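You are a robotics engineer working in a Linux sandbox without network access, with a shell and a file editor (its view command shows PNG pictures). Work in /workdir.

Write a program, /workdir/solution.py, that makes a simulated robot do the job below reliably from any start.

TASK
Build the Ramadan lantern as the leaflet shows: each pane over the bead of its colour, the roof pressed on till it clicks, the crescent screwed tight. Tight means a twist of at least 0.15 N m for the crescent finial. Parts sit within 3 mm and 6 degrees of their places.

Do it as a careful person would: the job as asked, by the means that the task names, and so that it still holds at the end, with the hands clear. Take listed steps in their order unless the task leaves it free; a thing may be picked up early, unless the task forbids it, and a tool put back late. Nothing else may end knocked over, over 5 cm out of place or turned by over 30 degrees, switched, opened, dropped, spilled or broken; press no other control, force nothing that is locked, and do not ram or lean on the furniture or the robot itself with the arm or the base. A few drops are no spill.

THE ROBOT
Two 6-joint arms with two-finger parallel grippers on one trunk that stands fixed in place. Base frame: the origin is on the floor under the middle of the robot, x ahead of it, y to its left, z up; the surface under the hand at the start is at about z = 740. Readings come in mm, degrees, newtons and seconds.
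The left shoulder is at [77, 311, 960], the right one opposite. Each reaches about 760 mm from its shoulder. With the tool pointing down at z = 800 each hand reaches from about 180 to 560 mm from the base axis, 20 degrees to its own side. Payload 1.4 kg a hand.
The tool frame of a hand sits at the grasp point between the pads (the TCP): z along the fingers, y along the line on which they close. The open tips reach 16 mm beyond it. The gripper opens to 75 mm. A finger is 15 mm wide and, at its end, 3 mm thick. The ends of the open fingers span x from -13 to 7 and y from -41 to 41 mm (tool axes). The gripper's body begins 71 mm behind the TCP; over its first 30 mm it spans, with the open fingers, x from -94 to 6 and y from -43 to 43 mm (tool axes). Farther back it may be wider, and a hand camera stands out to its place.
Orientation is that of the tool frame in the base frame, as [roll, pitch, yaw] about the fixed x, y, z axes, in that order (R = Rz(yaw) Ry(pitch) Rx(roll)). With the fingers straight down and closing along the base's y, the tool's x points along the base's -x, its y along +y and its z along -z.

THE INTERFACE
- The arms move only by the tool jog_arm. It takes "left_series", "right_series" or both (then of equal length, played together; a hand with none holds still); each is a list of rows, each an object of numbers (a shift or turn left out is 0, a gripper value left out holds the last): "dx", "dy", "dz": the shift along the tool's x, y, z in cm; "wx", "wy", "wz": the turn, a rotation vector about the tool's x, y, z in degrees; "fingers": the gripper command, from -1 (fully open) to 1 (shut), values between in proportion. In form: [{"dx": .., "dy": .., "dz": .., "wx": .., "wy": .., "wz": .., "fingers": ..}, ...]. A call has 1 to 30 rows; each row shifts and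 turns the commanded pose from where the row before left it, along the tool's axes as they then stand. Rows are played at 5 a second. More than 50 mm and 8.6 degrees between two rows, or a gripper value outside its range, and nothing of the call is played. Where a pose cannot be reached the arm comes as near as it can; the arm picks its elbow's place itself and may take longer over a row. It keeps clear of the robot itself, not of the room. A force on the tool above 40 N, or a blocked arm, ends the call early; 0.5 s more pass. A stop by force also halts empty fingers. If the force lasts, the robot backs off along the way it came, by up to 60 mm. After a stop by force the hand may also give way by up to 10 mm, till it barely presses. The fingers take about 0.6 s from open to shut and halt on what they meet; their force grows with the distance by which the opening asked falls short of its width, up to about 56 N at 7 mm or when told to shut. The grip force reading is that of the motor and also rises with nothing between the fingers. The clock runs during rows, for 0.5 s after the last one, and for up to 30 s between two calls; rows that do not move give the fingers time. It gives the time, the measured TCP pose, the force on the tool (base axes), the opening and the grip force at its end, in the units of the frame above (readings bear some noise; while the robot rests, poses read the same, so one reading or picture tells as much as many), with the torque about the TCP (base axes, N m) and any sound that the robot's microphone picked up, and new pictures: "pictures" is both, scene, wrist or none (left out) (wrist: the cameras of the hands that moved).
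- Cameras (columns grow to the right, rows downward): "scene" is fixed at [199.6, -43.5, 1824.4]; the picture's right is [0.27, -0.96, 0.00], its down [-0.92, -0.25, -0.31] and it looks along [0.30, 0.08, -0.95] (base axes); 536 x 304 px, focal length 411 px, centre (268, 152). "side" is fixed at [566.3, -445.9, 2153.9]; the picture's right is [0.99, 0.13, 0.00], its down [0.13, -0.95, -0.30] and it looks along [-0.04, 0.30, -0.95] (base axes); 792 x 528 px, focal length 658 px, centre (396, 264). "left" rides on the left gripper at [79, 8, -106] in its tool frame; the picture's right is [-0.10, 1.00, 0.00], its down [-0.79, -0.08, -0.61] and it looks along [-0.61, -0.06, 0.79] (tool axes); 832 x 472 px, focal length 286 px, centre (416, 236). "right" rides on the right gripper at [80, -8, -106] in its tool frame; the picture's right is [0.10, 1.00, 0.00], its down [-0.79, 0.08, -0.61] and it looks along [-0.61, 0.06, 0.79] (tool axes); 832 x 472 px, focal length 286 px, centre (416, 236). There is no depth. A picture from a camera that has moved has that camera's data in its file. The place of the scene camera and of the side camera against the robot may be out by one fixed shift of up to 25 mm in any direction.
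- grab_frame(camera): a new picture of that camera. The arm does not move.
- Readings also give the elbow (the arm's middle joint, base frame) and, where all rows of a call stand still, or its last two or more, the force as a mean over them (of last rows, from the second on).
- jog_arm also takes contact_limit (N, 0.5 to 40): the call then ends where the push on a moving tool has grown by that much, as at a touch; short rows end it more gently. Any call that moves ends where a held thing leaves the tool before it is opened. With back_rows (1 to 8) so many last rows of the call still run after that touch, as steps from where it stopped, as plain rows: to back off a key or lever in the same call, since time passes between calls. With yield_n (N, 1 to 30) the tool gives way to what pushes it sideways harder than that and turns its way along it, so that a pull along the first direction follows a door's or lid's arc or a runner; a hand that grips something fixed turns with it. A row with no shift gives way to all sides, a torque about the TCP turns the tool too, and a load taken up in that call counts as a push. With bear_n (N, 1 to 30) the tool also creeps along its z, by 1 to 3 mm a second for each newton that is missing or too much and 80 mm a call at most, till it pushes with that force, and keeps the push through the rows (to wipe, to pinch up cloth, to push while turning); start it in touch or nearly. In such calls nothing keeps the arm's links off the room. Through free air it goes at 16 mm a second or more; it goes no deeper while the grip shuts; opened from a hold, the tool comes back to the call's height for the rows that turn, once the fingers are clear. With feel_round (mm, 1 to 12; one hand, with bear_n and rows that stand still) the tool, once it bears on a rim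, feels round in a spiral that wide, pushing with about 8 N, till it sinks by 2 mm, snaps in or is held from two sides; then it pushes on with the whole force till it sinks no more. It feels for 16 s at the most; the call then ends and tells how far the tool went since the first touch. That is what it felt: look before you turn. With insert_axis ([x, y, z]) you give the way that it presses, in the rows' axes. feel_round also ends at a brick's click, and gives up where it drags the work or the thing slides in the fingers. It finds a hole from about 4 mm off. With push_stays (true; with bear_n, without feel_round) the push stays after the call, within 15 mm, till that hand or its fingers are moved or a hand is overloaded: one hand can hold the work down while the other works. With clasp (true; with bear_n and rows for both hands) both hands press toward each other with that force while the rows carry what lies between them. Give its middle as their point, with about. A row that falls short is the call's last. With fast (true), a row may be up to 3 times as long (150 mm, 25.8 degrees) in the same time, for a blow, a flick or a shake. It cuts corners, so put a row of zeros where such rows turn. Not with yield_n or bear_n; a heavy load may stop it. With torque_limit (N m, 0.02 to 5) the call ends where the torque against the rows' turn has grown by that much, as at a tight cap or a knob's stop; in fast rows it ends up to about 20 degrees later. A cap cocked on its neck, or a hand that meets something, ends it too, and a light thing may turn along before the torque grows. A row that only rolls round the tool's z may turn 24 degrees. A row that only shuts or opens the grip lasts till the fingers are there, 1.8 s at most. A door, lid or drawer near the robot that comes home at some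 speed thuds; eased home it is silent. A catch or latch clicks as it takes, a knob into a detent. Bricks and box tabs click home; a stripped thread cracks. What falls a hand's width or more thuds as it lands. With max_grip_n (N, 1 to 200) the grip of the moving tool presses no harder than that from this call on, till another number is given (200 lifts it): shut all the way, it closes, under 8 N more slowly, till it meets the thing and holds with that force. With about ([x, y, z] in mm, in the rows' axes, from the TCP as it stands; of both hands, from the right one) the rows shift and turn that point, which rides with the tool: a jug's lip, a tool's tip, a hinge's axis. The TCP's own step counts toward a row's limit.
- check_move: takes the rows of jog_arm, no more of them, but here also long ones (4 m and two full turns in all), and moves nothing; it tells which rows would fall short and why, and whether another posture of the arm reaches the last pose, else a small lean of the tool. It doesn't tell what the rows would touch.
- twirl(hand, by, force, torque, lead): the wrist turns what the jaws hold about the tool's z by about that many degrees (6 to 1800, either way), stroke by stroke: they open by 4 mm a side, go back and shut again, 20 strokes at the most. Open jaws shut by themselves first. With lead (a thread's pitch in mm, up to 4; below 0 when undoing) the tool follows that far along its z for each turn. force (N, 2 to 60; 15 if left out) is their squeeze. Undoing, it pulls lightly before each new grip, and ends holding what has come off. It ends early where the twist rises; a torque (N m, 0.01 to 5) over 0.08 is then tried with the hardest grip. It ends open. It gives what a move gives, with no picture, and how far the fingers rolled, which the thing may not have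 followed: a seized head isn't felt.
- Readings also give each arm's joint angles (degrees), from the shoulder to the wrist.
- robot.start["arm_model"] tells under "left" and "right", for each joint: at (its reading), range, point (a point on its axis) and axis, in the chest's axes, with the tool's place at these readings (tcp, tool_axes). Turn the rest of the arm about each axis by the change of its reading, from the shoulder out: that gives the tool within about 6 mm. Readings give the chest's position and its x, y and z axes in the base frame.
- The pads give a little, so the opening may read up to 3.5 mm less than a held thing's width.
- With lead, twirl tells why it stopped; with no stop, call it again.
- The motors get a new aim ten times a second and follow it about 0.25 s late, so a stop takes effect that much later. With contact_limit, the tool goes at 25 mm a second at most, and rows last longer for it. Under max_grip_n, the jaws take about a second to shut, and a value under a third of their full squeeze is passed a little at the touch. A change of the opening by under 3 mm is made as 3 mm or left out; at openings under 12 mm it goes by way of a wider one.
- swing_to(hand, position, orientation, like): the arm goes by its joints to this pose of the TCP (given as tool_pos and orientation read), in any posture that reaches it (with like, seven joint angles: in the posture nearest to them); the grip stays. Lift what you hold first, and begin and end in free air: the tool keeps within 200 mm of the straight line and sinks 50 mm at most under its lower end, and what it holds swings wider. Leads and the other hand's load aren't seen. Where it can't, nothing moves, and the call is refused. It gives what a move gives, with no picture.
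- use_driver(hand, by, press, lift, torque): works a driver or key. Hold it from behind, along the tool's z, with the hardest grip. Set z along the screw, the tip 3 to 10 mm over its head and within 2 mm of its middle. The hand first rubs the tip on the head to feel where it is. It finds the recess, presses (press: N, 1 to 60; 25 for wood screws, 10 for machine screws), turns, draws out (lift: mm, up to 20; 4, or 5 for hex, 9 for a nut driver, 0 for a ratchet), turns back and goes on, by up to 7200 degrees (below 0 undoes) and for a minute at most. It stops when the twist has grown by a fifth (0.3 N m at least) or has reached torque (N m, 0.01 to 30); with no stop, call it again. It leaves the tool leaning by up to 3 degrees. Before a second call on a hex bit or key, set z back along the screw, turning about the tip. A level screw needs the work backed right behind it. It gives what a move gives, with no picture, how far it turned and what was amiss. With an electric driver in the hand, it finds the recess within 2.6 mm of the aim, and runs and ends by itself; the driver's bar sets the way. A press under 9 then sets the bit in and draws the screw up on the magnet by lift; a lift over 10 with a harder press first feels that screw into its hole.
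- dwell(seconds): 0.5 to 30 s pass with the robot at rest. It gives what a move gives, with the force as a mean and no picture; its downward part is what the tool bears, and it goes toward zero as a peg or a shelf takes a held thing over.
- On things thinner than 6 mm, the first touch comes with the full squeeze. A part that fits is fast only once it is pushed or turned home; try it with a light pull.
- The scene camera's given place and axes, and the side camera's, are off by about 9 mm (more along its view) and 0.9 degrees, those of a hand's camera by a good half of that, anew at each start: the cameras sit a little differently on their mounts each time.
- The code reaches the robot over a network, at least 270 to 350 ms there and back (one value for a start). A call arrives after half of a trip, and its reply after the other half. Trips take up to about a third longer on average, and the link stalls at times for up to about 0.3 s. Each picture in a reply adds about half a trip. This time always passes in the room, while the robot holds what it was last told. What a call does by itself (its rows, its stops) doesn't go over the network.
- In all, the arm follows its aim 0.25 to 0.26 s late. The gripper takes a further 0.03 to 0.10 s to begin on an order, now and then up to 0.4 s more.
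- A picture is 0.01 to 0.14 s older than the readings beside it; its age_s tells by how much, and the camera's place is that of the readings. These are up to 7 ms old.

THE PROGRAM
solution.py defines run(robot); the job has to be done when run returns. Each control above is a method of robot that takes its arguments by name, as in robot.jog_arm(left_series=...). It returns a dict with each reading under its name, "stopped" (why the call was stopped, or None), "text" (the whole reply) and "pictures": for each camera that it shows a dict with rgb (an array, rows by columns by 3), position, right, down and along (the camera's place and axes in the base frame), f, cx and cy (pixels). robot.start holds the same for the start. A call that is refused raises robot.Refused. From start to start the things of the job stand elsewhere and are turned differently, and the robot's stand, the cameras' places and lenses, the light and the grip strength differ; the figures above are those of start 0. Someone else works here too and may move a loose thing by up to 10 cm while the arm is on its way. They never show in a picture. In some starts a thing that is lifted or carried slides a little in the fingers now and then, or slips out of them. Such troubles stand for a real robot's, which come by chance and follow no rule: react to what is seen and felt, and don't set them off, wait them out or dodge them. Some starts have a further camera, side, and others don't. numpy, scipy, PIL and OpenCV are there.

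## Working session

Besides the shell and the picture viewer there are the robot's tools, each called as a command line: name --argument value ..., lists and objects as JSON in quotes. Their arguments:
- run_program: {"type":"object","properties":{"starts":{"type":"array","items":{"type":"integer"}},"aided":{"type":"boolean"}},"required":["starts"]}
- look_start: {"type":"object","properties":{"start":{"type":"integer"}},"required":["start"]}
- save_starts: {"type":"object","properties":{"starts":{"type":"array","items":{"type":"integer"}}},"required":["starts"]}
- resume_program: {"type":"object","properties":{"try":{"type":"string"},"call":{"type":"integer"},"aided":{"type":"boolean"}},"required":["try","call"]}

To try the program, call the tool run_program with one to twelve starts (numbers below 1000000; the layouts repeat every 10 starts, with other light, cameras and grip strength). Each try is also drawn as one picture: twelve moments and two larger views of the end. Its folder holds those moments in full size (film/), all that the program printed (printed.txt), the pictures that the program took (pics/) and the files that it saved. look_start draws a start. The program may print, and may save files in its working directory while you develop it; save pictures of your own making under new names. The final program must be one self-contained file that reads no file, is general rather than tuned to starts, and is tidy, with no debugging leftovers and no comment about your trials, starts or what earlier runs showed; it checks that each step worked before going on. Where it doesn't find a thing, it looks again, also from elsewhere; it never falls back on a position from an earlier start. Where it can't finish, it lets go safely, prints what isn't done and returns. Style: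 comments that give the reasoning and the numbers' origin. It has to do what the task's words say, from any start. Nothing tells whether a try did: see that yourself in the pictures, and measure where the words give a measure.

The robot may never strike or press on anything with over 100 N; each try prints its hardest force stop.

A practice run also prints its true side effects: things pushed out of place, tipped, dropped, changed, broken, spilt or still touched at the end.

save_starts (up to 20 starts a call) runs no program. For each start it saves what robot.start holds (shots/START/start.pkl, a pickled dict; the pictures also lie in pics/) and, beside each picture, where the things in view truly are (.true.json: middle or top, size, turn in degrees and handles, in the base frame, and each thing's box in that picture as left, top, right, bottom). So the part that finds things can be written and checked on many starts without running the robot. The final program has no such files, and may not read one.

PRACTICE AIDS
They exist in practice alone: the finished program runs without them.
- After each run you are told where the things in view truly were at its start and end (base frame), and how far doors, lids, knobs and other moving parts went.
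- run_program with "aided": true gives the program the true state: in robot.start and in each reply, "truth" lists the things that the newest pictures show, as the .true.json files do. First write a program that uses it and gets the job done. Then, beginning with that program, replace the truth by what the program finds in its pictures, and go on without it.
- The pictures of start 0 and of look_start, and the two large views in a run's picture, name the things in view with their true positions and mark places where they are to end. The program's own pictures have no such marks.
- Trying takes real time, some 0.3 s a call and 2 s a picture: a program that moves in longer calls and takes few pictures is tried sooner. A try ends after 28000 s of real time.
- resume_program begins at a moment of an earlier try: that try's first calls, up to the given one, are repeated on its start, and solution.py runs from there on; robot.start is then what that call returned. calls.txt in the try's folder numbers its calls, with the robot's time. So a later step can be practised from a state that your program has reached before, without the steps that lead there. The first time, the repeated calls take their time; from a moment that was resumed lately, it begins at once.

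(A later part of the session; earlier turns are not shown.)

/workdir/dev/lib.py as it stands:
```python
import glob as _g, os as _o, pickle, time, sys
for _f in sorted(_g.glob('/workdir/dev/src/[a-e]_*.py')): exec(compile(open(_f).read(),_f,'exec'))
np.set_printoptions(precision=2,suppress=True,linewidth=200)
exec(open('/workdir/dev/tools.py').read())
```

```bash
cd /workdir/dev; cat src/d_arm.py
```

```text
# ---------------------------------------------------------------- one arm

# Link sizes from robot.start["arm_model"]: the shoulder stands 20 off the first axis, the forearm is
# bent by 13.76 degrees, and the TCP lies 44.5 beside the last axis.
SHOULDER_OUT, UPPER_ARM, FOREARM, FOREARM_BEND, WRIST, HAND, TCP_ASIDE = 20, 264, 252.2, 13.76, 74, 166.1, 44.5
JOINT_MIDDLES, JOINT_SPANS = np.array([0, 30, 0, 0, 0, 0]), np.array([120, 88, 165, 88, 88, 118])
# Friction leaves each joint about this far behind its command (degrees, command less reading at rest).
FRICTION = np.array([0.22, 0.52, 0.46, 0.33, 0.28, 0.26])
STIFFNESS = np.array([80, 80, 80, 10, 10, 10])  # N m per radian, from the force and the lag when pressing
OPEN = 75.0
# The corners of the gripper's body, from the task, and of the camera's housing.
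BULK = np.array([*itertools.product((-94, -44, 6), (-43, 0, 43), (-71, -101)),
                 *apply(shift(80, 0, -106) @ ry(-37.6), list(itertools.product((-24, 24), (-32, 0, 32), (-30, 4))))])


PAD = np.array([(-7, 0, 15), (5, 0, 15), (0, 0, 8), (0, 0, 0)])  # points between the pads, from the tips to the TCP


def fingers(width):
    """Points on both fingers: first the eight corners of their tips, then some along their slanting edges."""
    outline = [(6, 0, 16), (-8, 0, 16), (6, 3, 16), (-8, 3, 16)]
    for z in range(-8, -60, -10):
        outline += [(0.66 * z - 18, 4, z), (9, 3, z), (9, 3 - 0.3 * z, z)]
    return np.array([(x, side * (y + width / 2), z) for x, y, z in outline for side in (1, -1)])


def off_stand(T):
    """How far the hand at T is ahead of the bound at which check_move begins to warn of the robot's body."""
    x, _, z = apply(T, BULK).T
    return (x + np.maximum(z - 900, 0)).min() - 150


class Arm:
    """Moves one hand by its true pose.

    Joints here are heading, shoulder, elbow, wrist pitch, wrist yaw and roll, with the same signs for both arms.
    """

    def __init__(self, robot, side):
        self.robot, self.side = robot, side
        self.left = 1 if side == 'left' else -1
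        self.base = np.array([60.6, 300.0 * self.left, 960.0])
        right, along = unit([-0.0975 * self.left, 0.995, 0]), unit([-0.609, -0.0597 * self.left, 0.791])
        self.mount = axes(right, np.cross(along, right), along, [79.5, 8 * self.left, -106.5])
        self.errors = np.zeros(9)                   # see flex()
        self.lag = np.array([-FRICTION, FRICTION])  # command less reading after a turn backward, and forward
        self.sightings, self.casts = [], []
        self.part = None                            # what it holds
        self.gripped = self.held = None             # that part's pose in the tool's axes: as expected, and as last seen
        self.hold_score = 1.0                       # how well the expected one has fitted
        self.heard = ''
        self.read(robot.start)
        self.aim = self.reading

    # -- kinematics

    def pose_of(self, q):
        T = shift(*self.base) @ rz(q[0]) @ shift(SHOULDER_OUT) @ ry(q[1]) @ shift(0, 0, UPPER_ARM)
        T = T @ ry(q[2] - FOREARM_BEND) @ shift(0, 0, FOREARM) @ ry(q[3] + FOREARM_BEND) @ shift(0, 0, WRIST)
        return T @ rx(-q[4]) @ rz(q[5]) @ shift(TCP_ASIDE, 0, HAND)

    def joints_of(self, T):
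        """The joints for a tool pose, and by how much the arm could stretch farther."""
        wrist = apply(T, [-TCP_ASIDE, 0, -HAND]) - self.base
        local = rz(-heading(wrist)) @ T
        yaw = math.degrees(math.asin(clamp(local[1, 2])))
        pitch = math.atan2(local[0, 2], local[2, 2]) % (2 * math.pi)
        out = math.hypot(*wrist[:2]) - SHOULDER_OUT - WRIST * math.sin(pitch)
        up = wrist[2] - WRIST * math.cos(pitch)
        bend = math.acos(clamp((out ** 2 + up ** 2 - UPPER_ARM ** 2 - FOREARM ** 2) / (2 * UPPER_ARM * FOREARM)))
        lean = math.atan2(out, up) - math.atan2(FOREARM * math.sin(bend), UPPER_ARM + FOREARM * math.cos(bend))
        shoulder, elbow, pitch = math.degrees(lean), math.degrees(bend) + FOREARM_BEND, math.degrees(pitch)
        roll = heading((rx(yaw) @ ry(-pitch) @ local)[:, 0])
        q = np.array([heading(wrist), shoulder, elbow, pitch - shoulder - elbow, yaw, roll])
        return q, UPPER_ARM + FOREARM - math.hypot(out, up)

    def flex(self, q, errors):
        """True less read joints: an offset each, and a give that grows with gravity's lever."""
        upper, fore, hand = np.sin(np.radians([q[1], q[1] + q[2] - FOREARM_BEND, q[1] + q[2] + q[3]]))
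        levers = np.array([0.6 * upper + 0.45 * fore + 0.15 * hand, 0.75 * fore + 0.25 * hand, hand])
        return errors[:6] + np.array([0, *errors[6:] * (levers - 0.6), 0, 0])

    def true_pose(self, q, errors=None):
        return self.pose_of(q + self.flex(q, self.errors if errors is None else errors))

    def joints_for(self, T):
        """What the joints read when the tool truly stands at T."""
        q = self.joints_of(T)[0]
        return q - self.flex(q - self.flex(q, self.errors), self.errors)

    def room(self, T):
        """What is left at a true pose to the nearest limit: mm of stretch, degrees of a joint or mm to the stand."""
        q, stretch = self.joints_of(T)
        return min(stretch - 4, (JOINT_SPANS - abs(q - self.flex(q, self.errors) - JOINT_MIDDLES)).min(), off_stand(T))

    def ease(self, T):
        """How well a pose suits the arm; below zero it is out of reach."""
        room = self.room(T)
        return room if room < 2 else min(room, 20) * (1 - abs(self.joints_of(T)[0][4:]).sum() / 500)

    def jacobian(self, point, q):
        """How a point given in the tool's axes moves, in mm for a degree of each joint."""
        return np.array([apply(self.true_pose(q + d), point) - apply(self.true_pose(q - d), point) for d in np.eye(6) / 2]).T

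    def big_joints(self, point, offset, q):
        """The step of the three big joints that moves a point of the tool by an offset."""
        rates = self.jacobian(point, q)[:, :3]
        return np.r_[np.linalg.solve(rates.T @ rates + np.eye(3), rates.T @ offset), 0, 0, 0]

    def nearest(self, T):
        """The joint readings for a true pose. Where a joint cannot go that far, the TCP still keeps its place."""
        q, low, high = self.joints_for(T), JOINT_MIDDLES - JOINT_SPANS - 1.0, JOINT_MIDDLES + JOINT_SPANS + 1.0
        low[2] = FOREARM_BEND + 12  # short of the stretched elbow, where the arm's own solver falters
        if (np.clip(q, low, high) != q).any():
            for _ in range(5):
                q = np.clip(q, low, high)
                q += self.big_joints(ZERO, (T - self.true_pose(q))[:3, 3], q)
        return np.clip(q, low, high)

    @property
    def tool(self):
        return self.true_pose(self.q)

    @property
    def command(self):
        return self.joints_of(self.aim)[0]

    # -- talking to the robot

    def read(self, reply):
        roll, pitch, yaw = reply[self.side + '_orientation']
        self.reply = reply
        self.reading = shift(*reply[self.side + '_tool_pos']) @ rz(yaw) @ ry(pitch) @ rx(roll)
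        self.q = self.joints_of(self.reading)[0]  # finer than the joint readings, which are rounded
        self.width = reply[self.side + '_width']
        self.heard += ' '.join(line for line in reply['text'].splitlines() if 'heard' in line)

    def regain_aim(self):
        """Rows are steps from the commanded pose, so where that is in doubt it is set anew to the measured one."""
        self.aim = self.reading
        if 'now the measured' not in self.reply['text']:
            with contextlib.suppress(self.robot.Refused):
                self.read(self.robot.swing_to(hand=self.side, position=self.reply[self.side + '_tool_pos'],
                                              orientation=self.reply[self.side + '_orientation']))

    def play(self, commands, width=None, **options):
        """Sends joint commands as rows, 30 to a call. Returns whether a limit given in the options ended them."""
        for first in range(0, len(commands), 30):
            rows, aim = [], self.aim
            for pose in map(self.pose_of, commands[first:first + 30]):
                x = amounts(inverse(aim) @ pose) / [10, 10, 10, 1, 1, 1]
                rows.append(dict(zip(('dx', 'dy', 'dz', 'wx', 'wy', 'wz'), map(float, x))))
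                aim = pose
            if width is not None:
                rows[0]['fingers'] = 1 - 2 * float(width) / OPEN
            sent = {name: value for name, value in options.items() if first + 30 >= len(commands) or name != 'pictures'}
            try:
                self.read(self.robot.jog_arm(**{self.side + '_series': rows}, **sent))
            except self.robot.Refused as refusal:
                raise Failed(str(refusal)) from refusal
            self.aim = aim
            trouble = self.reply['stopped'] or ('out of reach' in self.reply['text'] and 'the arm fell short')
            if trouble:
                self.regain_aim()
                if 'amount asked' in trouble:
                    return True
                raise Failed(trouble)
            if self.part and self.width < self.part.width - 8:
                raise Failed('it slipped out of the fingers')
        return False

    def bridge(self, command, least=1):
        """Rows from the present command to this one; a row takes 50 mm and 8.6 degrees at most."""
        x = amounts(inverse(self.aim) @ self.pose_of(command))
        return list(np.linspace(self.command, command, 1 + least + int(max(norm(x[:3]) / 40, norm(x[3:]) / 7)))[1:])

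    def follow(self, path, pace=1.0, **options):
        """Runs through a fine list of joint readings, leading each joint by its lag."""
        path = np.array([self.q, *path])
        poses = [self.pose_of(q) for q in path]
        moves = np.array([amounts(inverse(a) @ b) for a, b in zip(poses, poses[1:])])
        # A row is filled to about three quarters; the rest is left for the lead.
        cost = np.maximum(np.linalg.norm(moves[:, :3], axis=1) / 34, np.linalg.norm(moves[:, 3:], axis=1) / 6.5)
        along = np.r_[0, np.cumsum(cost / pace + 1e-6)]
        # Slower rows at both ends keep the soft arm from swinging.
        speeds = np.r_[0.45, np.ones(max(0, math.ceil(along[-1] - 0.75))), 0.3]
        times = np.r_[0, np.cumsum(speeds)] / speeds.sum() * along[-1]
        rows = np.array([np.interp(times, along, joint) for joint in path.T]).T
        lead, commands, aim = np.clip(self.command - self.q, *self.lag), [], self.aim
        for before, after in zip(rows, rows[1:]):
            lead = np.where(abs(after - before) > 0.02, np.where(after > before, *self.lag[::-1]), lead)
            commands += self.bridge(after + lead)
            self.aim = self.pose_of(commands[-1])
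        self.aim = aim
        stopped = self.play(commands + commands[-1:] * ('pictures' in options), **options)
        # A picture is older than its readings, so the arm has to be at rest; nearly stretched, it creeps for a second.
        if 'pictures' in options and (self.q[2] < 45 or abs(self.command - self.q).max() > 1.3):
            self.play([self.command] * 2, pictures='wrist')
        if not stopped and pace > 0.35:  # slower moves may end in touch; the others tell how far gravity drags
            missed = np.where(np.ptp(path, axis=0) > 1.5, path[-1] - self.q, 0)
            self.lag += 0.3 * np.clip(missed, -0.6, 0.6)
        return stopped

    def go(self, *targets, **options):
        """Straight lines through true tool poses; the wrist turns by its joints, so it never winds up."""
        path, q, points = [], self.q, self.points()
        for target in targets:
            if self.room(target) < -1:
                raise Failed('a pose is out of reach')
            start, end = self.true_pose(q), self.joints_for(target)
            lows = [apply(T, points)[:, 2].min() for T in (start, target)]
            for f in np.linspace(0, 1, 13)[1:-1]:
                T = self.true_pose(q + f * (end - q))
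                T[:3, 3] = (start + f * (target - start))[:3, 3]
                # As the hand turns, none of its corners may dip or swing toward the stand.
                T[2, 3] += max(0, np.interp(f, (0, 1), lows) - apply(T, points)[:, 2].min())
                T[0, 3] += max(0, -1 - off_stand(T))
                path.append(self.nearest(T))
            path.append(end)
            q = end
        return self.follow(path, **options)

    def hold(self, **options):
        self.play([self.command], **options)

    def nudge(self, point, offset):
        """Moves a point of the tool a few mm by the three big joints alone, as the wrist's float in their friction.

        The step counts from the readings, so against something firm it builds up little force.
        """
        move = self.big_joints(point, offset, self.q)
        turning, way = abs(move) > 0.05, (move > 0).astype(int)
        aim = self.q + move
        self.play(self.bridge(np.where(turning, aim + self.lag[way, range(6)], self.command), 2))
        self.lag[way, range(6)] += np.where(turning, 0.45 * np.clip(aim - self.q, -0.5, 0.5), 0)
        self.lag = self.lag.mean(0) + np.outer([-1, 1], np.clip((self.lag[1] - self.lag[0]) / 2, 0.08, 0.9))

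    def settle(self, point, target, within=0.7):
        """Brings a point of the tool onto a target in free air; its height matters less."""
        for _ in range(6):
            error = target - apply(self.tool, point)
            error[2] -= np.clip(error[2], -1, 1)
            if norm(error) < within:
                return
            self.nudge(point, error)

    def sink(self, point, target):
        """Lowers a point of the tool in steps, steering it over the target. Returns how far above that it ends."""
        lag, gaps = self.lag.copy(), []
        for _ in range(16):
            error = target - apply(self.tool, point)
            gaps.append(-error[2])
            if gaps[-1] < 0.8 or (len(gaps) > 3 and gaps[-4] - gaps[-1] < 1.2):
                break
            self.nudge(point, np.clip(error - 0.5 * UP, [-2, -2, -3], 2))
        self.lag = lag  # what was learnt in touch does not hold in free air
        return gaps[-1]

    def press(self, point, force):
        """Builds up a force at a point of the tool by commanding each joint as far ahead as its spring needs."""
        torque = np.degrees(self.jacobian(point, self.q)).T @ force / 1000
        self.play(self.bridge(self.q + self.lag.mean(0) + np.degrees(torque / STIFFNESS), 3))

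    def let_go(self, width):
        self.part = None
        self.hold(width=width)

    def check_load(self):
        """Gives the fingers time to shut. If the part is gone they open again, as they may have caught it by a stud."""
        self.read(self.robot.dwell(seconds=1.5))
        if self.width < self.part.width - 8:
            self.let_go(self.part.opening)

    def points(self):
        """Points all round the hand and its load, in the tool's axes."""
        load = apply(self.held, self.part.shape.marks[::4, 0]) if self.part else ZERO[None]
        return np.r_[BULK, fingers(OPEN), load]

    # -- the hand's camera

    def view(self):
        """The newest picture from where the hand stands, taking one if the last reply had none."""
        if self.side not in (self.reply.get('pictures') or {}):
            self.reply['pictures'] = self.robot.grab_frame(camera=self.side)['pictures']
        picture = self.reply['pictures'][self.side]
        self.casts.append(colour_cast(picture['rgb']))
        view = View(picture, self.tool @ self.mount, np.median(self.casts, axis=0))
        view.blockers.append((hand_shape(self.width), self.tool))
        return view

    def find_camera(self):
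        """The camera sits up to a centimetre off its given place; the fingers in its picture tell where."""
        for width in (50, 30, None):
            view, hand = self.view(), hand_shape(self.width)
            view.blockers = []
            starts = [shift(x, y, z) for x in (-4, 4) for y in (-5, 0, 5) for z in (-5, 5)]
            fit = best_fit(view.fit(hand, self.tool @ s, 8, (6, 6, 6, 0.4, 0.4, 0.4), solid=False) for s in starts)
            if fit.score > 0.7:
                self.mount = inverse(fit.pose) @ view.camera
                return
            self.hold(width=width)
        print(f'The {self.side} fingers do not show clearly; going by the given place of their camera.')

    def calibrate(self, seen, info, group):
        """Refits the joints' errors with one more sighting of the frame, which stands level on the table.

        seen is its pose against the camera; sightings of one group show it at the same place.
        """
        noise = np.linalg.inv(info + 1e-6 * np.eye(6)) + np.diag([1, 1, 1, 0.06, 0.06, 0.06])
        self.sightings.append((self.q, self.mount @ seen, np.linalg.cholesky(np.linalg.inv(noise)).T, group))
        places = {g: self.true_pose(q) @ T for q, T, _, g in self.sightings}

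        def misfit(x):
            out = [x[:9] / [0.5, 2, 2, 2.5, 2.5, 2.5, 1.5, 1.5, 1.5]]  # the task gives 2 to 6 degrees in all
            for q, T, weight, g in self.sightings:
                dx, dy, yaw = x[9:].reshape(-1, 3)[list(places).index(g)]
                level = shift(places[g][0, 3] + dx, places[g][1, 3] + dy, TABLE) @ rz(heading(places[g][:, 0]) + yaw)
                out.append(weight @ amounts(inverse(level) @ self.true_pose(q, x[:9]) @ T))
            return np.concatenate(out)

        self.errors = least_squares(misfit, np.r_[self.errors, np.zeros(3 * len(places))], loss='soft_l1',
                                    f_scale=2, ftol=1e-3).x[:9]
```

```bash
cd /workdir/dev; cat sum.py trc.py ov.py lg.sh x_full.py x_drop.py x_d1.py; ls ../runs | tail -22
```

```text
# sum.py run...: the course of each drop
import sys,re
from lib import *
for run in sys.argv[1:]:
    R=[r for r in records(run) if r['kind']=='call']; print('==',run); out=[]
    def tr(n,name):
        for r in R:
            if r['call']>n and r['rep'].get('truth'):
                ts=[t for t in r['rep']['truth'] if name in t['name'] and 'board' not in t['name'] and (t['tilt']>8 or 'pane' not in name)]
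                if ts: return ' '.join('(%d %d %d y%d t%d)'%(*t['centre'],t['yaw'],t['tilt']) for t in ts)
    for l in open('/workdir/runs/%s/out.txt'%run):
        m=re.match(r'#(\d+) (.*)',l); 
        if m: n=int(m[1]); w=m[2].split()
        if not m: out.append(re.sub(r'^[a-z ]+: |; trying again|; the commanded.*','',l.strip()).replace('stopped in ','').replace('the held thing left the tool','LEFT').replace(' (left hand):','').replace('it is no longer where it was','gone?').replace('it lies out of reach','reach').replace('the fingers missed it','missed')+'@%d'%n)
        elif w[0]=='=====': out.append('\n  '+' '.join(w[1:]))
        elif w[0]=='DROP': out.append('DROP'+str(tr(n,w[1] if w[2]!='pane' else w[1]+' pane')))
        elif w[0]=='aside' and '|' in l: out.append('aside@%d'%n)
        elif w[0]=='LOST': out.append('LOST')
    for l in ' '.join(out).split('\n'):
        if '@' in l: print(l.replace('dropped on purpose','')[:520])
# trc.py run from to: true-ish tool pose, width, force for each call
from lib import *
run,a,b=sys.argv[1],int(sys.argv[2]),int(sys.argv[3]); R=records(run); P={r['call']:r for r in R if r['kind']=='play'}
arms={s:Arm(FakeRobot(pickle.load(open('../shots/200/start.pkl','rb'))),s) for s in ('left','right')}
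for r in R:
    if r['kind']=='call' and a<=r['call']<=b and r['call'] in P:
        p=P[r['call']]; s=p['side']; T=arms[s].true_pose(p['q'],p['errors']); w=r['rep'][s+'_width']
        print(r['call'],T[:3,3].round(1),'tips',round(apply(T,fingers(w))[:,2].min(),1),'bulk',round(apply(T,BULK)[:,2].min()),'w',w,'F',r['rep'][s+'_ft_force'],'lag',(p['command']-p['q']).round(1))
# ov.py run scale ncol call[,call..] [name filter]: overlays of the last fit of each (call, shape)
from lib import *
run,sc,nc=sys.argv[1],float(sys.argv[2]),int(sys.argv[3]); calls=[int(c) for c in sys.argv[4].split(',')]; flt=sys.argv[5] if len(sys.argv)>5 else ''
R=records(run); ims=[]
def shape_of(r):
    if r.get('shape'): s=copy.copy(FRAME); s.__dict__=shapes[r['shape']]; return s
    return {s.name:s for s in (FRAME,ROOF,DOME,FINIAL,CANDLE,*PANES.values())}[r['name']]
shapes={r['key']:r['data'] for r in R if r['kind']=='shape'}
for c in calls:
    F=[r for r in R if r['kind']=='fit' and r['call']==c and r['name']!='hand' and flt in r['name']]; best={}
    for r in F:
        if r['name'] not in best or r['score']>=best[r['name']]['score']-.02: best[r['name']]=r
    if not best: continue
    for r in best.values(): print(c,r['name'],r['caller'],round(r['score'],2),r['count'],show(r['pose']))
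    im=overlay(view_of(run,F[-1]),[(shape_of(r),r['pose']) for r in best.values()],sc=sc); cv2.putText(im,str(c),(3,14),0,.5,(255,255,255)); ims.append(im)
sheet(ims,nc,'../pics/m.png')
#!/bin/bash
# lg.sh run from to [grep -v pattern]
awk -v a=$2 -v b=$3 '/^#/{n=substr($1,2)+0} n>=a && n<=b' /workdir/runs/$1/out.txt | grep -v "${4:-zzzz}" | cut -c1-150
_run=run
def run(robot):
    instrument(); watch_paths(); R=Logged(robot); m0=Job.mount; s0=Job.screw_tight; n=[0]
    def mount(job,part,seats):
        save_state(job,'%d'%n[0],seats=seats,part=part.shape.name); n[0]+=1; t=time.time(); c=time.process_time(); log('=====',part.shape.name); r=m0(job,part,seats); log('took',time.time()-t,time.process_time()-c,job.arm.reply['time']); return r
    def screw(job):
        save_state(job,'screw'); return s0(job)
    Job.mount=mount; Job.screw_tight=screw
    so=sys.stdout; sys.stdout=open('out.txt','w')
    try: (RESUME if 'RESUME' in globals() else _run)(R)
    except Exception:
        import traceback; traceback.print_exc(file=sys.stdout)
    finally:
        sys.stdout.close(); sys.stdout=so
        print(''.join([l[:160] for l in open('out.txt') if not l.startswith('#') or 'STOP' in l or 'reach' in l or 'EVENT' in l][-6:]))
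# dev: the program lets parts fall on purpose, to practise getting them back
def inject(job_cls,robot):
    rng=np.random.default_rng(int(abs(robot.start['left_tool_pos'][0]*1000+robot.start['right_ft_force'][0]*100+robot.start['pictures']['left']['rgb'].sum()))%2**31)
    todo=dict(DROPS); h0=job_cls.hover; m1=job_cls.mount
    def hover(job,part,seat):
        n=part.shape.name
        if todo.get(n,0)>0:
            todo[n]-=1; arm=job.arm; mode=rng.choice(MODES)
            if mode>0:
                over=higher(job.frame@seat,part.entry-seat[2,3]+HOVER)@inverse(arm.held)
                a=job.raised(arm.tool,TABLE+max(130,job.top)+18); 
                if mode==1: arm.go(a)
                else:
                    f=rng.uniform(.15,.62); b=job.raised(shift(*(f*(over-a)[:2,3]))@a,TABLE+max(130,job.top)+18); arm.go(a,b)
            log('DROP',n,mode,show(arm.tool)); arm.hold(width=part.opening); arm.robot.dwell(seconds=2); arm.width=0; arm.part=None; job.last_place=arm.tool[:2,3]
            raise Failed('dropped on purpose')
        return h0(job,part,seat)
    def mount(job,part,seats):
        try: return m1(job,part,seats)
        except Lost as e:
            log('LOST',part.shape.name,e); job.clear_away(); 
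            if part in (ROOF_PART,DOME_PART,FINIAL_PART): raise
            seats.pop(0)
    job_cls.hover=hover; job_cls.mount=mount
_run2=_run
def _run(R):
    inject(Job,R); _run2(R)
_S=int(os.getcwd().split('start')[-1]) if 'start' in os.getcwd() else 0
_k=_S%1000; MODES=[0,1,2,2]
if _S<1000: DROPS={}
elif _S<2000: DROPS={'candle':1,'red pane':1,'green pane':1,'blue pane':1,'roof':1,'dome':1,'finial':1}
elif _S<3000: DROPS={('red pane','green pane','blue pane')[_k%3]:1,('candle','roof','dome','finial')[_k%4]:1}
elif _S<4000: DROPS={'red pane':1,'green pane':1,'blue pane':1}
elif _S<5000: DROPS={'candle':1,'roof':1,'dome':1,'finial':1}
if DROPS: Job.screw_tight=lambda job: None
035_start153
035_start3000
035_start3001
035_start3002
035_start3003
035_start3004
035_start3007
035_start4005
035_start4006
035_start4007
035_start4008
035_start4009
036_start153
036_start3000
036_start3001
036_start3002
036_start3003
036_start3004
036_start3007
036_start4005
036_start4006
036_start4008
```

```bash
cd /workdir/dev; cat src/b_shapes.py
```

```text
# ---------------------------------------------------------------- shapes

GLASS = ('red', 'green', 'blue')  # in the leaflet's order
PAINTS = (*GLASS, 'brass', 'copper', 'wax')


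class Shape:
    """A rigid thing: points along its edges, spots of known colour, and the convex solids that can hide them."""

    def __init__(self, name, height):
        self.name = name
        self.middle = np.array([0, 0, height / 2])
        self.marks = np.zeros((0, 5, 3))
        self.limbs = np.zeros((0, 7))  # radius, height, slope and tone of a turned surface
        self.spots = np.zeros((0, 4))  # a point on the surface and its place in PAINTS
        self.solids = []

    def mark(self, point, direction, facing=(ZERO, ZERO), tone=ZERO):
        """An edge point. It shows only from the side of both facing normals.

        tone, where it is known, is how the colour changes across the edge toward its right-hand side.
        """
        self.marks = np.r_[self.marks, [[point, unit(direction), tone, *facing]]]

    def line(self, a, b, count, T=np.eye(4)):
        a, b = apply(T, [a, b])
        for f in (np.arange(count) + 0.5) / count:
            self.mark(a + f * (b - a), b - a)

    def circle(self, radius, z, count, T=np.eye(4)):
        for a in np.arange(count) * 360 / count:
            self.mark(apply(T @ rz(a), [radius, 0, z]), (T @ rz(a))[:3, 1])

    def plate_edge(self, point, outward, half, tone=ZERO):
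        """A point on the outline of a plate in the x-z plane: its near corner, or the far one where the wall shows."""
        for face in (np.array([0, 1.0, 0]), np.array([0, -1.0, 0])):
            for wall in (1, -1):
                self.mark(point - wall * half * face, np.cross(outward, face), (face, wall * outward), tone)

    def paint(self, name, points, around=1):
        """Spots of one colour, repeated so many times round the axis."""
        for a in np.arange(around) * 360 / around:
            self.spots = np.r_[self.spots, np.c_[apply(rz(a), points), [PAINTS.index(name)] * len(points)]]

    def solid(self, corners, T=np.eye(4)):
        planes = ConvexHull(apply(T, corners)).equations
        self.solids.append(planes[np.unique(planes.round(3), axis=0, return_index=True)[1]])

    def box(self, xs, ys, zs):
        self.solid([(x, y, z) for x in xs for y in ys for z in zs])

    def turned(self, profile, count, tone=ZERO):
        """A convex body of revolution from (radius, height) pairs; its outline depends on the eye."""
        for a, b in zip(np.array(profile, float), np.array(profile[1:], float)):
            along = [[*(a + f * (b - a)), *unit(b - a), *tone] for f in (np.arange(count) + 0.5) / count]
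            self.limbs = np.r_[self.limbs, along]
        self.solid([apply(rz(a), [r, 0, z]) for a in range(0, 360, 20) for r, z in profile])

    def joined(self, other, T, edges):
        """This shape with another one fixed to it at T; a turned surface has to stand on the axis."""
        s = copy.copy(self)
        s.solids = self.solids + [planes @ inverse(T) for planes in other.solids]
        s.spots = np.r_[self.spots, np.c_[apply(T, other.spots[:, :3]), other.spots[:, 3]]]
        if edges:
            marks = other.marks.copy()
            marks[:, 0], marks[:, [1, 3, 4]] = apply(T, marks[:, 0]), marks[:, [1, 3, 4]] @ T[:3, :3].T
            s.marks, s.limbs = np.r_[s.marks, marks], np.r_[s.limbs, other.limbs + [0, T[2, 3], 0, 0, 0, 0, 0]]
        return s

    def points(self):
        """Points along all edges, and on the axis of the turned surfaces."""
        return np.r_[self.marks[:, 0], np.outer(self.limbs[:, 1], UP)]

    def gaps(self, points):
        """About how far each point lies outside the solids."""
        return np.min([(points @ planes[:, :3].T + planes[:, 3]).max(1) for planes in self.solids], axis=0)

    def edges(self, eye):
        """Point, direction and tone of each edge point that faces an eye given in the thing's own axes."""
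        facing = np.einsum('nkj,nj->nk', self.marks[:, 3:], eye - self.marks[:, 0]).min(1) >= 0
        found = [self.marks[facing, :3]]
        r, z, dr, dz = self.limbs.T[:4]
        grazing = (r + dr / dz * (eye[2] - z)) / max(norm(eye[:2]), 1e-6)
        r, z, dr, dz, tone, grazing = (v[abs(grazing) < 1] for v in (r, z, dr, dz, self.limbs[:, 4:], grazing))
        for side in (1, -1):
            a = math.atan2(eye[1], eye[0]) + side * np.arccos(grazing)
            c, s = np.cos(a), np.sin(a)
            found.append(np.c_[r * c, r * s, z, dr * c, dr * s, dz, -side * tone].reshape(-1, 3, 3))
        return np.concatenate(found)

    def hides(self, eye, points, grow):
        """Which points lie behind the solids, these being grown by so much."""
        hidden = np.zeros(len(points), bool)
        for planes in self.solids:
            rate = (points - eye) @ planes[:, :3].T + 1e-9
            cross = (grow - planes[:, :3] @ eye - planes[:, 3]) / rate
            enter = np.where(rate < 0, cross, 0).max(1)
            hidden |= enter < np.minimum(np.where(rate > 0, cross, 1).min(1), 1)
        return hidden


# All sizes below were measured on the parts. Each part's origin is the middle of its underside.
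# The six faces of the frame and of the roof look along y, turned by multiples of 60 degrees.
HEX = math.tan(math.pi / 6)  # half a side for each mm of apothem
FLOOR, POST_TOP, PANE_APOTHEM = 24.0, 128.0, 52.0
PANE_HEIGHT, CANDLE_HEIGHT, DOME_HEIGHT = 102.0, 86.0, 42.0
ROOF_STEP, STUD_TIP = 61.3, 112.0
# Heights in the lantern. The crescent's nut drops 8 onto the stud and is then screwed down by 6.
ROOF_SEAT, DOME_SEAT, FINIAL_START, FINIAL_SEAT, NUT_GRIP = 120.0, 176.0, 224.0, 218.0, 237.0
# Changes of colour in View.tones (brightness, redness, yellowness): onto brass, onto wax, and from brass onto glass.
BRASS_TONE, WAX_TONE = unit([0, 0.25, 1]), unit([1, 0, -0.5])
GLASS_TONES = {'red': unit([0, 1, -0.3]), 'green': unit([0, -1, -0.2]), 'blue': unit([0, -0.1, -1])}


def frame_shape():
    s = Shape('frame', POST_TOP)
    s.solid([apply(rz(60 * k), [a * HEX, a, z]) for k in range(6) for a, z in ((75, 0), (75, 6), (60, FLOOR))])
    for k in range(6):
        face = rz(60 * k)
        for a, z, count in ((75, 0, 14), (75, 6, 14), (60, FLOOR, 10)):
            s.line([-a * HEX, a, z], [a * HEX, a, z], count, face)
        s.line([75 * HEX, 75, 6], [60 * HEX, 60, FLOOR], 4, face)
        s.line([57 * HEX, 57, FLOOR], [57 * HEX, 57, POST_TOP], 14, face)
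        for side in (1, -1):
            # A post holds a pane between two lips, whose tops slope inward to lead it in.
            for back, groove in ((57, 54.5), (47, 49.5)):
                lip = ((back, FLOOR), (back, POST_TOP), (0.8 * back + 0.2 * groove, POST_TOP),
                       (groove, POST_TOP - 6), (groove, FLOOR))
                s.solid([(side * x, a, z) for a, z in lip for x in (21, a * HEX)], face)
                s.line([side * 21, back, FLOOR], [side * 21, back, POST_TOP], 14, face)
                s.line([side * 21, back, POST_TOP], [side * back * HEX, back, POST_TOP], 4, face)
            s.solid([(side * x, a, z) for a in (49.5, 54.5) for x, z in
                     ((26.5, FLOOR), (26.5, POST_TOP - 6), (a * HEX, FLOOR), (a * HEX, POST_TOP))], face)
    s.turned([(14.3, FLOOR), (14.3, 46)], 4)
    for radius, z in ((14.3, FLOOR), (14.3, 46), (12.4, 46)):
        s.circle(radius, z, 16)
    s.paint('brass', [(-22, 68, 15), (22, 68, 15), (0, 32, FLOOR), (25, 57, 60), (-25, 57, 100)], 6)
    return s


def bead(colour):
    """The bead on the frame's slope under the first face."""
    s = Shape(colour + ' bead', 0)
    s.paint(colour, [(x, 74 + y, 19 - y) for x in (-2, 2) for y in (-1.5, 1.5)])
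    return s


def roof_shape():
    s = Shape('roof', STUD_TIP)
    s.solid([apply(rz(60 * k), [a * HEX, a, z]) for k in range(6) for a, z in ((61, 0), (61, 10.7), (23.2, 38.7))])
    for k in range(6):
        face = rz(60 * k)
        for z in (0, 10.7):
            s.line([-61 * HEX, 61, z], [61 * HEX, 61, z], 16, face)
        s.line([61 * HEX, 61, 0], [61 * HEX, 61, 10.7], 2, face)
        s.line([61 * HEX, 61, 10.7], [23.2 * HEX, 23.2, 38.7], 12, face)
        for a, z, row in ((50.7, 18.5, (-14, 0, 14)), (41.8, 25.1, (-7, 7)), (33.8, 31.1, (0,))):
            for x in row:
                s.circle(1.7, 0, 4, face @ shift(x, a, z) @ rx(-36.5))
    for radius, low, high in ((23.1, 38.7, 56), (19, 56, ROOF_STEP)):
        s.turned([(radius, low), (radius, high)], 4)
        s.circle(radius, high, 24)
    s.turned([(2.4, ROOF_STEP), (2.4, STUD_TIP - 1)], 14)
    s.paint('brass', [(-22, 56, 15), (22, 56, 15), (0, 28, 36), (0, 23.1, 48)], 6)
    return s


def dome_shape():
    s = Shape('dome', DOME_HEIGHT)
    s.turned([(23.8, 0), (26.9, 5), (27.7, 13), (28, 20.4), (24.2, 28), (17.6, 35), (8.8, DOME_HEIGHT)], 4)
    for radius, z, count in ((23.8, 0, 36), (28, 20.4, 40), (3.5, DOME_HEIGHT, 14)):
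        s.circle(radius, z, count)
    s.paint('copper', [(27.7, 0, 12), (24.2, 0, 28), (14, 0, 38)], 10)
    return s


def finial_shape():
    s = Shape('finial', 54)
    s.turned([(12.2, 0), (12.2, 15)], 8)
    s.turned([(12.2, 15), (6.7, 20)], 3)
    s.turned([(6.7, 20), (2.9, 25)], 3)
    s.circle(12.2, 0, 28)
    s.circle(12.2, 15, 28)
    # The crescent is a plate in the x-z plane, bounded by an outer and an inner arc.
    for radius, z, reach, outward in ((16, 39.6, 130, 1), (12.15, 44.3, 100, -1)):
        for a in np.radians(np.linspace(-reach, reach, 22)):
            ray = np.array([math.sin(a), 0, -math.cos(a)])
            s.plate_edge(radius * ray + z * UP, outward * ray, 1.6)
    s.paint('brass', [(12.2, 0, 4), (12.2, 0, 11), (8, 0, 19)], 6)
    s.paint('brass', [(0, 0, 28), (6, 0, 29), (11, 0, 33)], 2)
    return s


def pane_shape(colour, hidden=0.0):
    """A pane, 1 thick, in its brass rim, 3.5 wide and 3 thick; hidden is how much of its foot a rack covers."""
    s = Shape(colour + ' pane', PANE_HEIGHT)
    borders = [(np.array([x, 0, z]), unit([x, 0, 0])) for x in (-26, 26) for z in np.linspace(hidden + 6, 96, 18)]
    for z, outward in ((PANE_HEIGHT, UP), (0, -UP))[:1 if hidden else 2]:
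        borders += [(np.array([x, 0, z]), outward) for x in np.linspace(-20, 20, 14)]
    for point, outward in borders:
        s.plate_edge(point, outward, 1.5, BRASS_TONE)
        for face in (np.array([0, 1.0, 0]), np.array([0, -1.0, 0])):
            for wall, depth in ((1, 1.5), (-1, 0.5)):  # the glass ends at the rim's corner, or at the foot of its wall
                s.mark(point - 3.5 * outward + depth * face, np.cross(outward, face), (face, wall * outward),
                       GLASS_TONES[colour])
    s.box((-26, 26), (-0.5, 0.5), (0, PANE_HEIGHT))
    s.paint(colour, [(x, 1, z) for x in (-17, 0, 17) for z in np.linspace(hidden + 10, 93, 5)], 2)
    return s


def candle_shape(hidden=0.0):
    s = Shape('candle', CANDLE_HEIGHT)
    s.turned([(10, hidden), (10, CANDLE_HEIGHT - 2)], 24, WAX_TONE)
    s.circle(10, CANDLE_HEIGHT - 2, 16)
    s.circle(7.6, CANDLE_HEIGHT, 24)
    s.paint('wax', [(10, 0, z) for z in np.linspace(hidden + 8, 78, 5)], 6)
    if not hidden:
        s.circle(10, 0, 24)
    return s


def wick_shape():
    s = Shape('wick', CANDLE_HEIGHT)
    s.turned([(0.8, CANDLE_HEIGHT + 1), (0.8, CANDLE_HEIGHT + 6)], 12)
    s.solids = candle_shape().solids
    return s


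def hand_shape(width):
    """The fingers' outlines as the hand's own camera sees them, and what of the hand blocks its view."""
    s = Shape('hand', 0)
    outline = ((-37.3, 0, -30), (-7.6, 0, 14.2), (5.6, 0, 15), (5.6, 2.7, 15), (8.1, 5.9, -14.8), (9.8, 18.7, -50))
    for side in (1, -1):
        finger = np.diag([1.0, side, 1, 1]) @ shift(0, width / 2)
        for a, b, count in zip(outline, outline[1:], (14, 4, 2, 10, 12)):
            s.line(a, b, count, finger)
        s.solid([*outline, (-7.6, 2.7, 14.2), (-64, 0, -70), (11, 0, -70), (11, 22, -70)], finger)
    s.box((-94, 12), (-60, 60), (-170, -64))
    return s


def body_shape():
    """What stands behind the fingers: the gripper's body as the task gives it, the wrist, and the camera on its rod."""
    s = Shape('body', 0)
    s.box((-94, 8), (-45, 45), (-101, -71))
    s.box((-80, -10), (-35, 35), (-220, -101))
    s.box((-10, 80), (-14, 14), (-135, -105))
    s.box((66, 104), (-24, 24), (-135, -92))
    s.line([-94, 0, -71], [104, 0, -106], 12)
    return s


BODY = body_shape()
FRAME, ROOF, DOME, FINIAL = frame_shape(), roof_shape(), dome_shape(), finial_shape()
CANDLE, HELD_UP_CANDLE, WICK = candle_shape(), candle_shape(20), wick_shape()
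PANES = {colour: pane_shape(colour) for colour in GLASS}
RACKED_PANES = {colour: pane_shape(colour, 20) for colour in GLASS}
```

```bash
cd /workdir/dev; python sum.py 036_start3000 036_start3001 036_start3002 036_start3003 036_start3004 036_start3007
```

```text
== 036_start3000
  red pane DROP(490 319 773 y-81 t93) @79 
  red pane aside@129 missed@162 missed@179 missed@195 missed@210 aside@238 missed@268 it would not go in@417 row 7 LEFT@441 LOST 
  green pane DROP(444 392 777 y-80 t75) @502 
  green pane the arm fell short@568 the arm fell short@578 the arm fell short@587 the arm fell short@596 the arm fell short@604 the arm fell short@613 the arm fell short@622 the arm fell short@631 the arm fell short@640 the arm fell short@649 LOST aside@655 
  blue pane DROP(504 143 743 y-3 t89) @685 something is in the way of the fingers@714 missed@744 something is in the way of the fingers@769 missed@794 row 4 LEFT@811 row 4 LEFT@830 row 2 LEFT@863 reach@884 it would not go in@1015 LOST aside@1018 
  finial The lantern is built.@1211
== 036_start3001
  red pane DROP(347 260 744 y4 t90) @79 something is in the way of the fingers@105 something is in the way of the fingers@132 something is in the way of the fingers@155 something is in the way of the fingers@178 something is in the way of the fingers@201 something is in the way of the fingers@223 something is in the way of the fingers@246 something is in the way of the fingers@269 something is in the way of the fingers@292 LOST 
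  red pane missed@304 
  green pane DROPNone @361 
  blue pane DROP(459 305 821 y-93 t17) @459 
  roof row 6 (right hand): LEFT@559 
  finial The lantern is built.@674
== 036_start3002
  red pane DROP(496 270 794 y-85 t38) @73 it is not in its place@107 
  green pane DROP(454 208 760 y-84 t70) @196 missed@211 it stuck on its way down@243 it stuck on its way down@262 row 2 LEFT@277 it would not go in@415 it would not go in@532 it would not go in@647 it would not go in@773 it would not go in@891 LOST aside@894 
  blue pane DROP(343 129 742 y-87 t90) @952 
  roof it is not in its place@1077 the arm fell short@1120 the arm fell short@1141 the arm fell short@1162 LOST Stopped at the roof: it was not found. Not done: roof, dome, crescent, screwing.@1211
== 036_start3003
  red pane DROP(344 218 748 y38 t93) @84 it stuck on its way down@143 
  green pane DROP(464 430 749 y91 t93) @233 something is in the way of the fingers@252 something is in the way of the fingers@269 something is in the way of the fingers@287 something is in the way of the fingers@302 something is in the way of the fingers@319 something is in the way of the fingers@334 something is in the way of the fingers@351 something is in the way of the fingers@361 something is in the way of the fingers@379 LOST 
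  green pane something is in the way of the fingers@397 something is in the way of the fingers@412 something is in the way of the fingers@429 something is in the way of the fingers@439 something is in the way of the fingers@457 something is in the way of the fingers@471 something is in the way of the fingers@486 something is in the way of the fingers@503 something is in the way of the fingers@521 missed@537 LOST 
  blue pane DROP(443 124 752 y-85 t82) @554 missed@580 reach@596 reach@613 reach@630 aside@663 row 6 LEFT@688 row 6 LEFT@708 missed@739 missed@768 LOST 
  finial The lantern is built.@932
== 036_start3004
  red pane DROP(394 150 771 y-85 t54) @74 row 6 LEFT@92 
  green pane DROP(447 517 749 y-180 t83) @190 missed@208 
  green pane something is in the way of the fingers@260 something is in the way of the fingers@287 row 13 the arm was blocked (forearm on something outside)@291 something is in the way of the fingers@328 row 24 the arm was blocked@336 missed@363 row 25 the arm was blocked@368 row 11 the arm was blocked (forearm on something outside)@371 row 23 the arm was blocked@378 row 11 the arm was blocked (forearm on something outside)@381 LOST 
  blue pane DROP(422 122 766 y7 t90) @400 it would not go in@461 it would not go in@505 it would not go in@549 it would not go in@593 it would not go in@637 it would not go in@681 
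  blue pane reach@761 reach@823 missed@889 missed@937 the arm fell short@944 gone?@970 gone?@979 reach@1022 gone?@1031 gone?@1042 LOST 
  finial aside@1148 The lantern is built.@1205
== 036_start3007
  red pane DROP(513 212 806 y-86 t47) @111 
  green pane DROP(386 220 781 y-21 t87) @226 
  green pane missed@306 gone?@317 gone?@322 gone?@352 reach@388 reach@409 reach@449 reach@487 reach@526 reach@565 LOST 
  blue pane DROP(469 10 742 y-18 t90) @583 
  blue pane row 4 LEFT@628 missed@655 aside@676 row 3 LEFT@702 row 6 LEFT@720 missed@737 row 4 LEFT@755 missed@773 missed@789 missed@805 LOST 
  finial The lantern is built.@945
```

```bash
cd /workdir/dev; ./lg.sh 036_start3004 400 465 | head -90
```

```text
#400 TEXT hardest press of base, trunk or arm so far: 31 N
blue pane: dropped on purpose; trying again
#401 TEXT hardest press of base, trunk or arm so far: 31 N
#402 TEXT hardest press of base, trunk or arm so far: 31 N
#403 TEXT hardest press of base, trunk or arm so far: 31 N
#403 spot blue pane 1.0 100 [567.8 352.1 751.4 | yaw 92.3 tilt 1.2]
#404 TEXT hardest press of base, trunk or arm so far: 31 N
#405 TEXT hardest press of base, trunk or arm so far: 31 N
#405 spot blue pane 0.99 100 [566.8 352.8 750.2 | yaw 93.9 tilt 1.3]
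#405 neighbours []
#405 plan 60.58 160.0 [-20.68  -7.99   4.95   0.48  -5.39   3.02]
#406 TEXT hardest press of base, trunk or arm so far: 31 N
#407 TEXT hardest press of base, trunk or arm so far: 31 N
#407 spot blue pane 1.0 100 [567.6 349.8 751.2 | yaw 93.5 tilt 1.4]
#407 plan 60.54 160.0 [ 0.47 -0.51 -0.17  0.05  0.62  0.06]
#408 TEXT hardest press of base, trunk or arm so far: 31 N
#409 TEXT hardest press of base, trunk or arm so far: 31 N
#409 spot blue pane 0.98 100 [566.8 349.5 750.3 | yaw 93.1 tilt 1.9]
#409 plan 60.52 160.0 [ 1.13  0.59 -0.37 -0.05  0.34  0.33]
#410 TEXT hardest press of base, trunk or arm so far: 31 N
#411 TEXT hardest press of base, trunk or arm so far: 31 N
#412 TEXT hardest press of base, trunk or arm so far: 31 N
#413 TEXT hardest press of base, trunk or arm so far: 31 N
#414 TEXT hardest press of base, trunk or arm so far: 31 N
#415 TEXT hardest press of base, trunk or arm so far: 31 N
#416 TEXT hardest press of base, trunk or arm so far: 31 N
#417 TEXT hardest press of base, trunk or arm so far: 31 N
#417 short -1.61 False
#418 TEXT hardest press of base, trunk or arm so far: 31 N
#418 grip 51.4 [-1.54  0.29 -1.22]
#419 TEXT hardest press of base, trunk or arm so far: 31 N
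#419 turn 10.6 0
#420 TEXT hardest press of base, trunk or arm so far: 31 N
#421 TEXT hardest press of base, trunk or arm so far: 31 N
#421 held 0.87 119 True [-0.78 -0.24 -1.36 -0.22  0.94 -0.37]
#421 follow 0.92 405 [321.5 20.3 739.7 | yaw -19.8 tilt 0.2]
#421 enter 7.47 [  5.16  10.94 111.47   2.05  -1.11   0.08]
#422 TEXT hardest press of base, trunk or arm so far: 31 N
#423 TEXT hardest press of base, trunk or arm so far: 31 N
#423 held 0.83 119 True [-0.58 -0.23 -1.59 -0.23  0.81 -0.23]
#423 follow 0.92 374 [320.9 19.5 740.0 | yaw -19.9 tilt 0.2]
#423 enter -7.92 [ 3.69 14.22 96.08  1.62 -0.88 -0.17]
#424 TEXT hardest press of base, trunk or arm so far: 31 N
#425 TEXT hardest press of base, trunk or arm so far: 31 N
#425 held 0.84 119 True [-0.69 -0.19 -1.41 -0.11  0.87 -0.18]
#425 follow 0.92 384 [321.0 19.2 739.7 | yaw -19.9 tilt 0.3]
#425 enter -7.62 [ 1.94  9.92 96.38  1.83 -0.41 -0.34]
#426 TEXT hardest press of base, trunk or arm so far: 31 N
#427 TEXT hardest press of base, trunk or arm so far: 31 N
#427 held 0.84 119 True [-0.66 -0.21 -1.45 -0.17  0.84 -0.29]
#427 follow 0.92 374 [321.7 20.0 740.1 | yaw -19.8 tilt 0.2]
#427 enter -9.05 [ 1.32 14.88 94.95  1.52 -0.43 -0.21]
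#428 TEXT hardest press of base, trunk or arm so far: 31 N
#429 TEXT hardest press of base, trunk or arm so far: 31 N
#429 held 0.86 119 True [-0.69 -0.23 -1.47 -0.18  0.86 -0.34]
#429 follow 0.92 384 [322.4 20.9 739.7 | yaw -19.7 tilt 0.2]
#429 enter -7.97 [ 7.22 10.95 96.03  1.58 -0.68  0.86]
#430 TEXT hardest press of base, trunk or arm so far: 31 N
#431 TEXT hardest press of base, trunk or arm so far: 31 N
#431 held 0.82 119 True [-0.64 -0.27 -1.54 -0.31  0.87 -0.31]
#431 follow 0.92 383 [321.3 19.5 739.6 | yaw -19.9 tilt 0.2]
#431 enter -8.7 [ 3.9  11.03 95.3   1.61 -0.56  0.39]
#432 TEXT hardest press of base, trunk or arm so far: 31 N
#433 TEXT hardest press of base, trunk or arm so far: 31 N
#433 held 0.83 119 True [-0.64 -0.25 -1.49 -0.24  0.86 -0.26]
#433 follow 0.91 382 [321.1 19.5 740.0 | yaw -19.9 tilt 0.2]
#433 enter -7.94 [ 3.32 10.16 96.06  1.77 -0.62  0.08]
#434 TEXT hardest press of base, trunk or arm so far: 31 N
#435 TEXT hardest press of base, trunk or arm so far: 31 N
#435 held 0.84 119 True [-0.72 -0.17 -1.36 -0.08  0.88 -0.1 ]
#435 follow 0.91 374 [321.1 19.5 740.1 | yaw -20.0 tilt 0.2]
#435 enter -7.84 [ 1.92 14.72 96.16  1.45 -0.46 -0.1 ]
#436 TEXT hardest press of base, trunk or arm so far: 31 N
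#437 TEXT hardest press of base, trunk or arm so far: 31 N
#437 held 0.83 119 True [-0.71 -0.18 -1.39 -0.09  0.86 -0.15]
#437 follow 0.92 382 [321.3 19.7 739.7 | yaw -19.8 tilt 0.2]
#437 enter -7.68 [ 2.06 10.7  96.32  1.53 -0.69 -0.22]
#438 TEXT hardest press of base, trunk or arm so far: 31 N
#439 TEXT hardest press of base, trunk or arm so far: 31 N
#439 held 0.85 119 True [-0.66 -0.21 -1.5  -0.15  0.86 -0.26]
#439 follow 0.92 385 [322.4 21.0 739.5 | yaw -19.6 tilt 0.2]
#439 enter -7.92 [ 5.98 10.43 96.08  1.54 -0.44  0.93]
#440 TEXT hardest press of base, trunk or arm so far: 31 N
#441 TEXT hardest press of base, trunk or arm so far: 31 N
#441 held 0.84 119 True [-0.66 -0.22 -1.46 -0.18  0.85 -0.33]
#441 follow 0.91 382 [321.1 19.1 739.8 | yaw -19.9 tilt 0.2]
#441 enter -9.25 [ 5.33 11.73 94.75  1.87 -0.65  0.66]
#442 TEXT hardest press of base, trunk or arm so far: 31 N
#443 TEXT hardest press of base, trunk or arm so far: 31 N
#443 held 0.84 119 True [-0.76 -0.15 -1.3  -0.04  0.9  -0.06]
```

```bash
cd /workdir/dev; ./lg.sh 036_start3000 270 350 | head -90
```

```text
#271 spot red pane 0.98 128 [350.6 225.0 736.5 | yaw -141.2 tilt 88.2]
#272 spot red pane 0.98 128 [350.3 224.4 737.5 | yaw -141.2 tilt 87.8]
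#272 neighbours [('green pane', '[470.9 392.2 760.0 | yaw 135.0 tilt 5.2]')]
#272 plan 48.15 110.0 [-94.32 -33.8   21.3   -0.94  34.39  44.48]
#273 spot red pane 0.79 128 [284.1 303.2 741.9 | yaw 38.0 tilt 89.7]
#273 plan 52.26 115.0 [ 3.64 -5.24  1.73 -6.43  2.98 -2.42]
#274 spot red pane 0.83 128 [347.9 222.9 742.0 | yaw -142.0 tilt 89.4]
#274 plan 52.24 115.0 [-0.45  3.01  0.04  5.29  1.01  2.96]
#275 spot red pane 0.8 128 [347.7 223.7 739.4 | yaw -142.1 tilt 87.6]
#275 plan 47.89 110.0 [ 1.51 -1.62  0.77 -1.99 -3.22 -0.42]
#285 short 2.49 True
#287 grip 51.2 [-0.22 -0.52 17.66]
#288 turn 13.69 0
#291 lantern 0.74 475 [318.2 26.4 739.3 | yaw -15.6 tilt 0.1]
#291 errors [ 0.   -0.04  0.17  0.23 -0.57 -1.23 -0.05 -0.46 -0.15] [318.4 26.6 739.5 | yaw -15.6 tilt 0.1]
#292 lantern 0.74 411 [316.6 23.9 735.8 | yaw -15.7 tilt 0.4]
#294 held 0.87 103 True [-0.76  2.8   2.14 -1.28 -0.2   0.21]
#294 follow 0.77 360 [308.8 30.4 740.8 | yaw -16.2 tilt 0.2]
#294 enter 13.83 [  4.48   2.99 117.83   0.3   -0.45   1.25]
#296 held 0.89 113 True [-0.16  1.74  1.23 -0.63 -0.84  0.12]
#296 follow 0.75 337 [308.8 30.2 741.0 | yaw -16.1 tilt 0.2]
#296 enter 1.92 [  0.19   3.   105.92   0.15   0.4   -0.27]
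#303 sunk 7.04 [ 0.45 -2.98 -1.96]
#304 held 0.87 124 True [-0.16  1.96  0.94 -0.58  0.96  0.06]
#304 follow 0.77 334 [308.6 30.3 740.9 | yaw -16.2 tilt 0.2]
#304 enter -2.3 [  0.76   0.23 101.7    1.67   0.46  -0.23]
#306 held 0.87 110 True [-0.37  2.47  1.87 -1.29  1.05 -0.13]
#306 follow 0.76 339 [308.5 30.4 740.8 | yaw -16.2 tilt 0.2]
#306 enter 6.25 [ -0.84   0.48 110.25   0.2    0.07   0.38]
#316 sunk 6.02 [-0.56 -2.01 -2.97]
#317 held 0.87 124 True [-0.66  2.57  1.02 -1.    1.64 -0.05]
#317 follow 0.77 331 [308.2 30.6 740.5 | yaw -16.2 tilt 0.2]
#317 enter -2.24 [ -0.62  -0.53 101.76   1.44  -0.2    0.47]
#319 held 0.86 110 True [ 0.29  1.3   0.85 -0.63  1.43  0.16]
#319 follow 0.76 344 [308.1 30.8 740.3 | yaw -16.2 tilt 0.2]
#319 enter 7.28 [ -1.77   1.14 111.28  -0.37  -0.17  -0.49]
#330 sunk 6.49 [-1.46 -3.06 -2.5 ]
#331 held 0.87 124 True [-0.82  2.49  0.72 -1.16  2.43  0.01]
#331 follow 0.76 334 [307.9 30.5 740.6 | yaw -16.1 tilt 0.2]
#331 enter -2.05 [  1.11  -0.13 101.95   1.05   0.05  -0.09]
#333 held 0.88 109 True [-0.69  2.52  1.25 -1.45  2.56 -0.18]
#333 follow 0.76 338 [307.9 30.5 740.6 | yaw -16.1 tilt 0.2]
#333 enter 6.69 [  0.1   -0.82 110.69   0.32   0.26   0.38]
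#344 sunk 6.29 [ 0.3  -2.55 -2.71]
#345 held 0.86 126 True [-0.58  2.18  0.18 -0.95  4.17 -0.08]
#345 follow 0.77 331 [307.8 30.7 740.1 | yaw -16.1 tilt 0.1]
#345 enter -2.39 [ -1.23  -0.42 101.61   2.56   0.44   0.19]
#347 held 0.87 112 True [-0.73  2.49  0.84 -1.26  4.13  0.14]
#347 follow 0.76 342 [307.8 30.5 740.5 | yaw -16.1 tilt 0.1]
#347 enter 3.93 [ -0.66   1.72 107.93   0.47   0.04   0.33]
```

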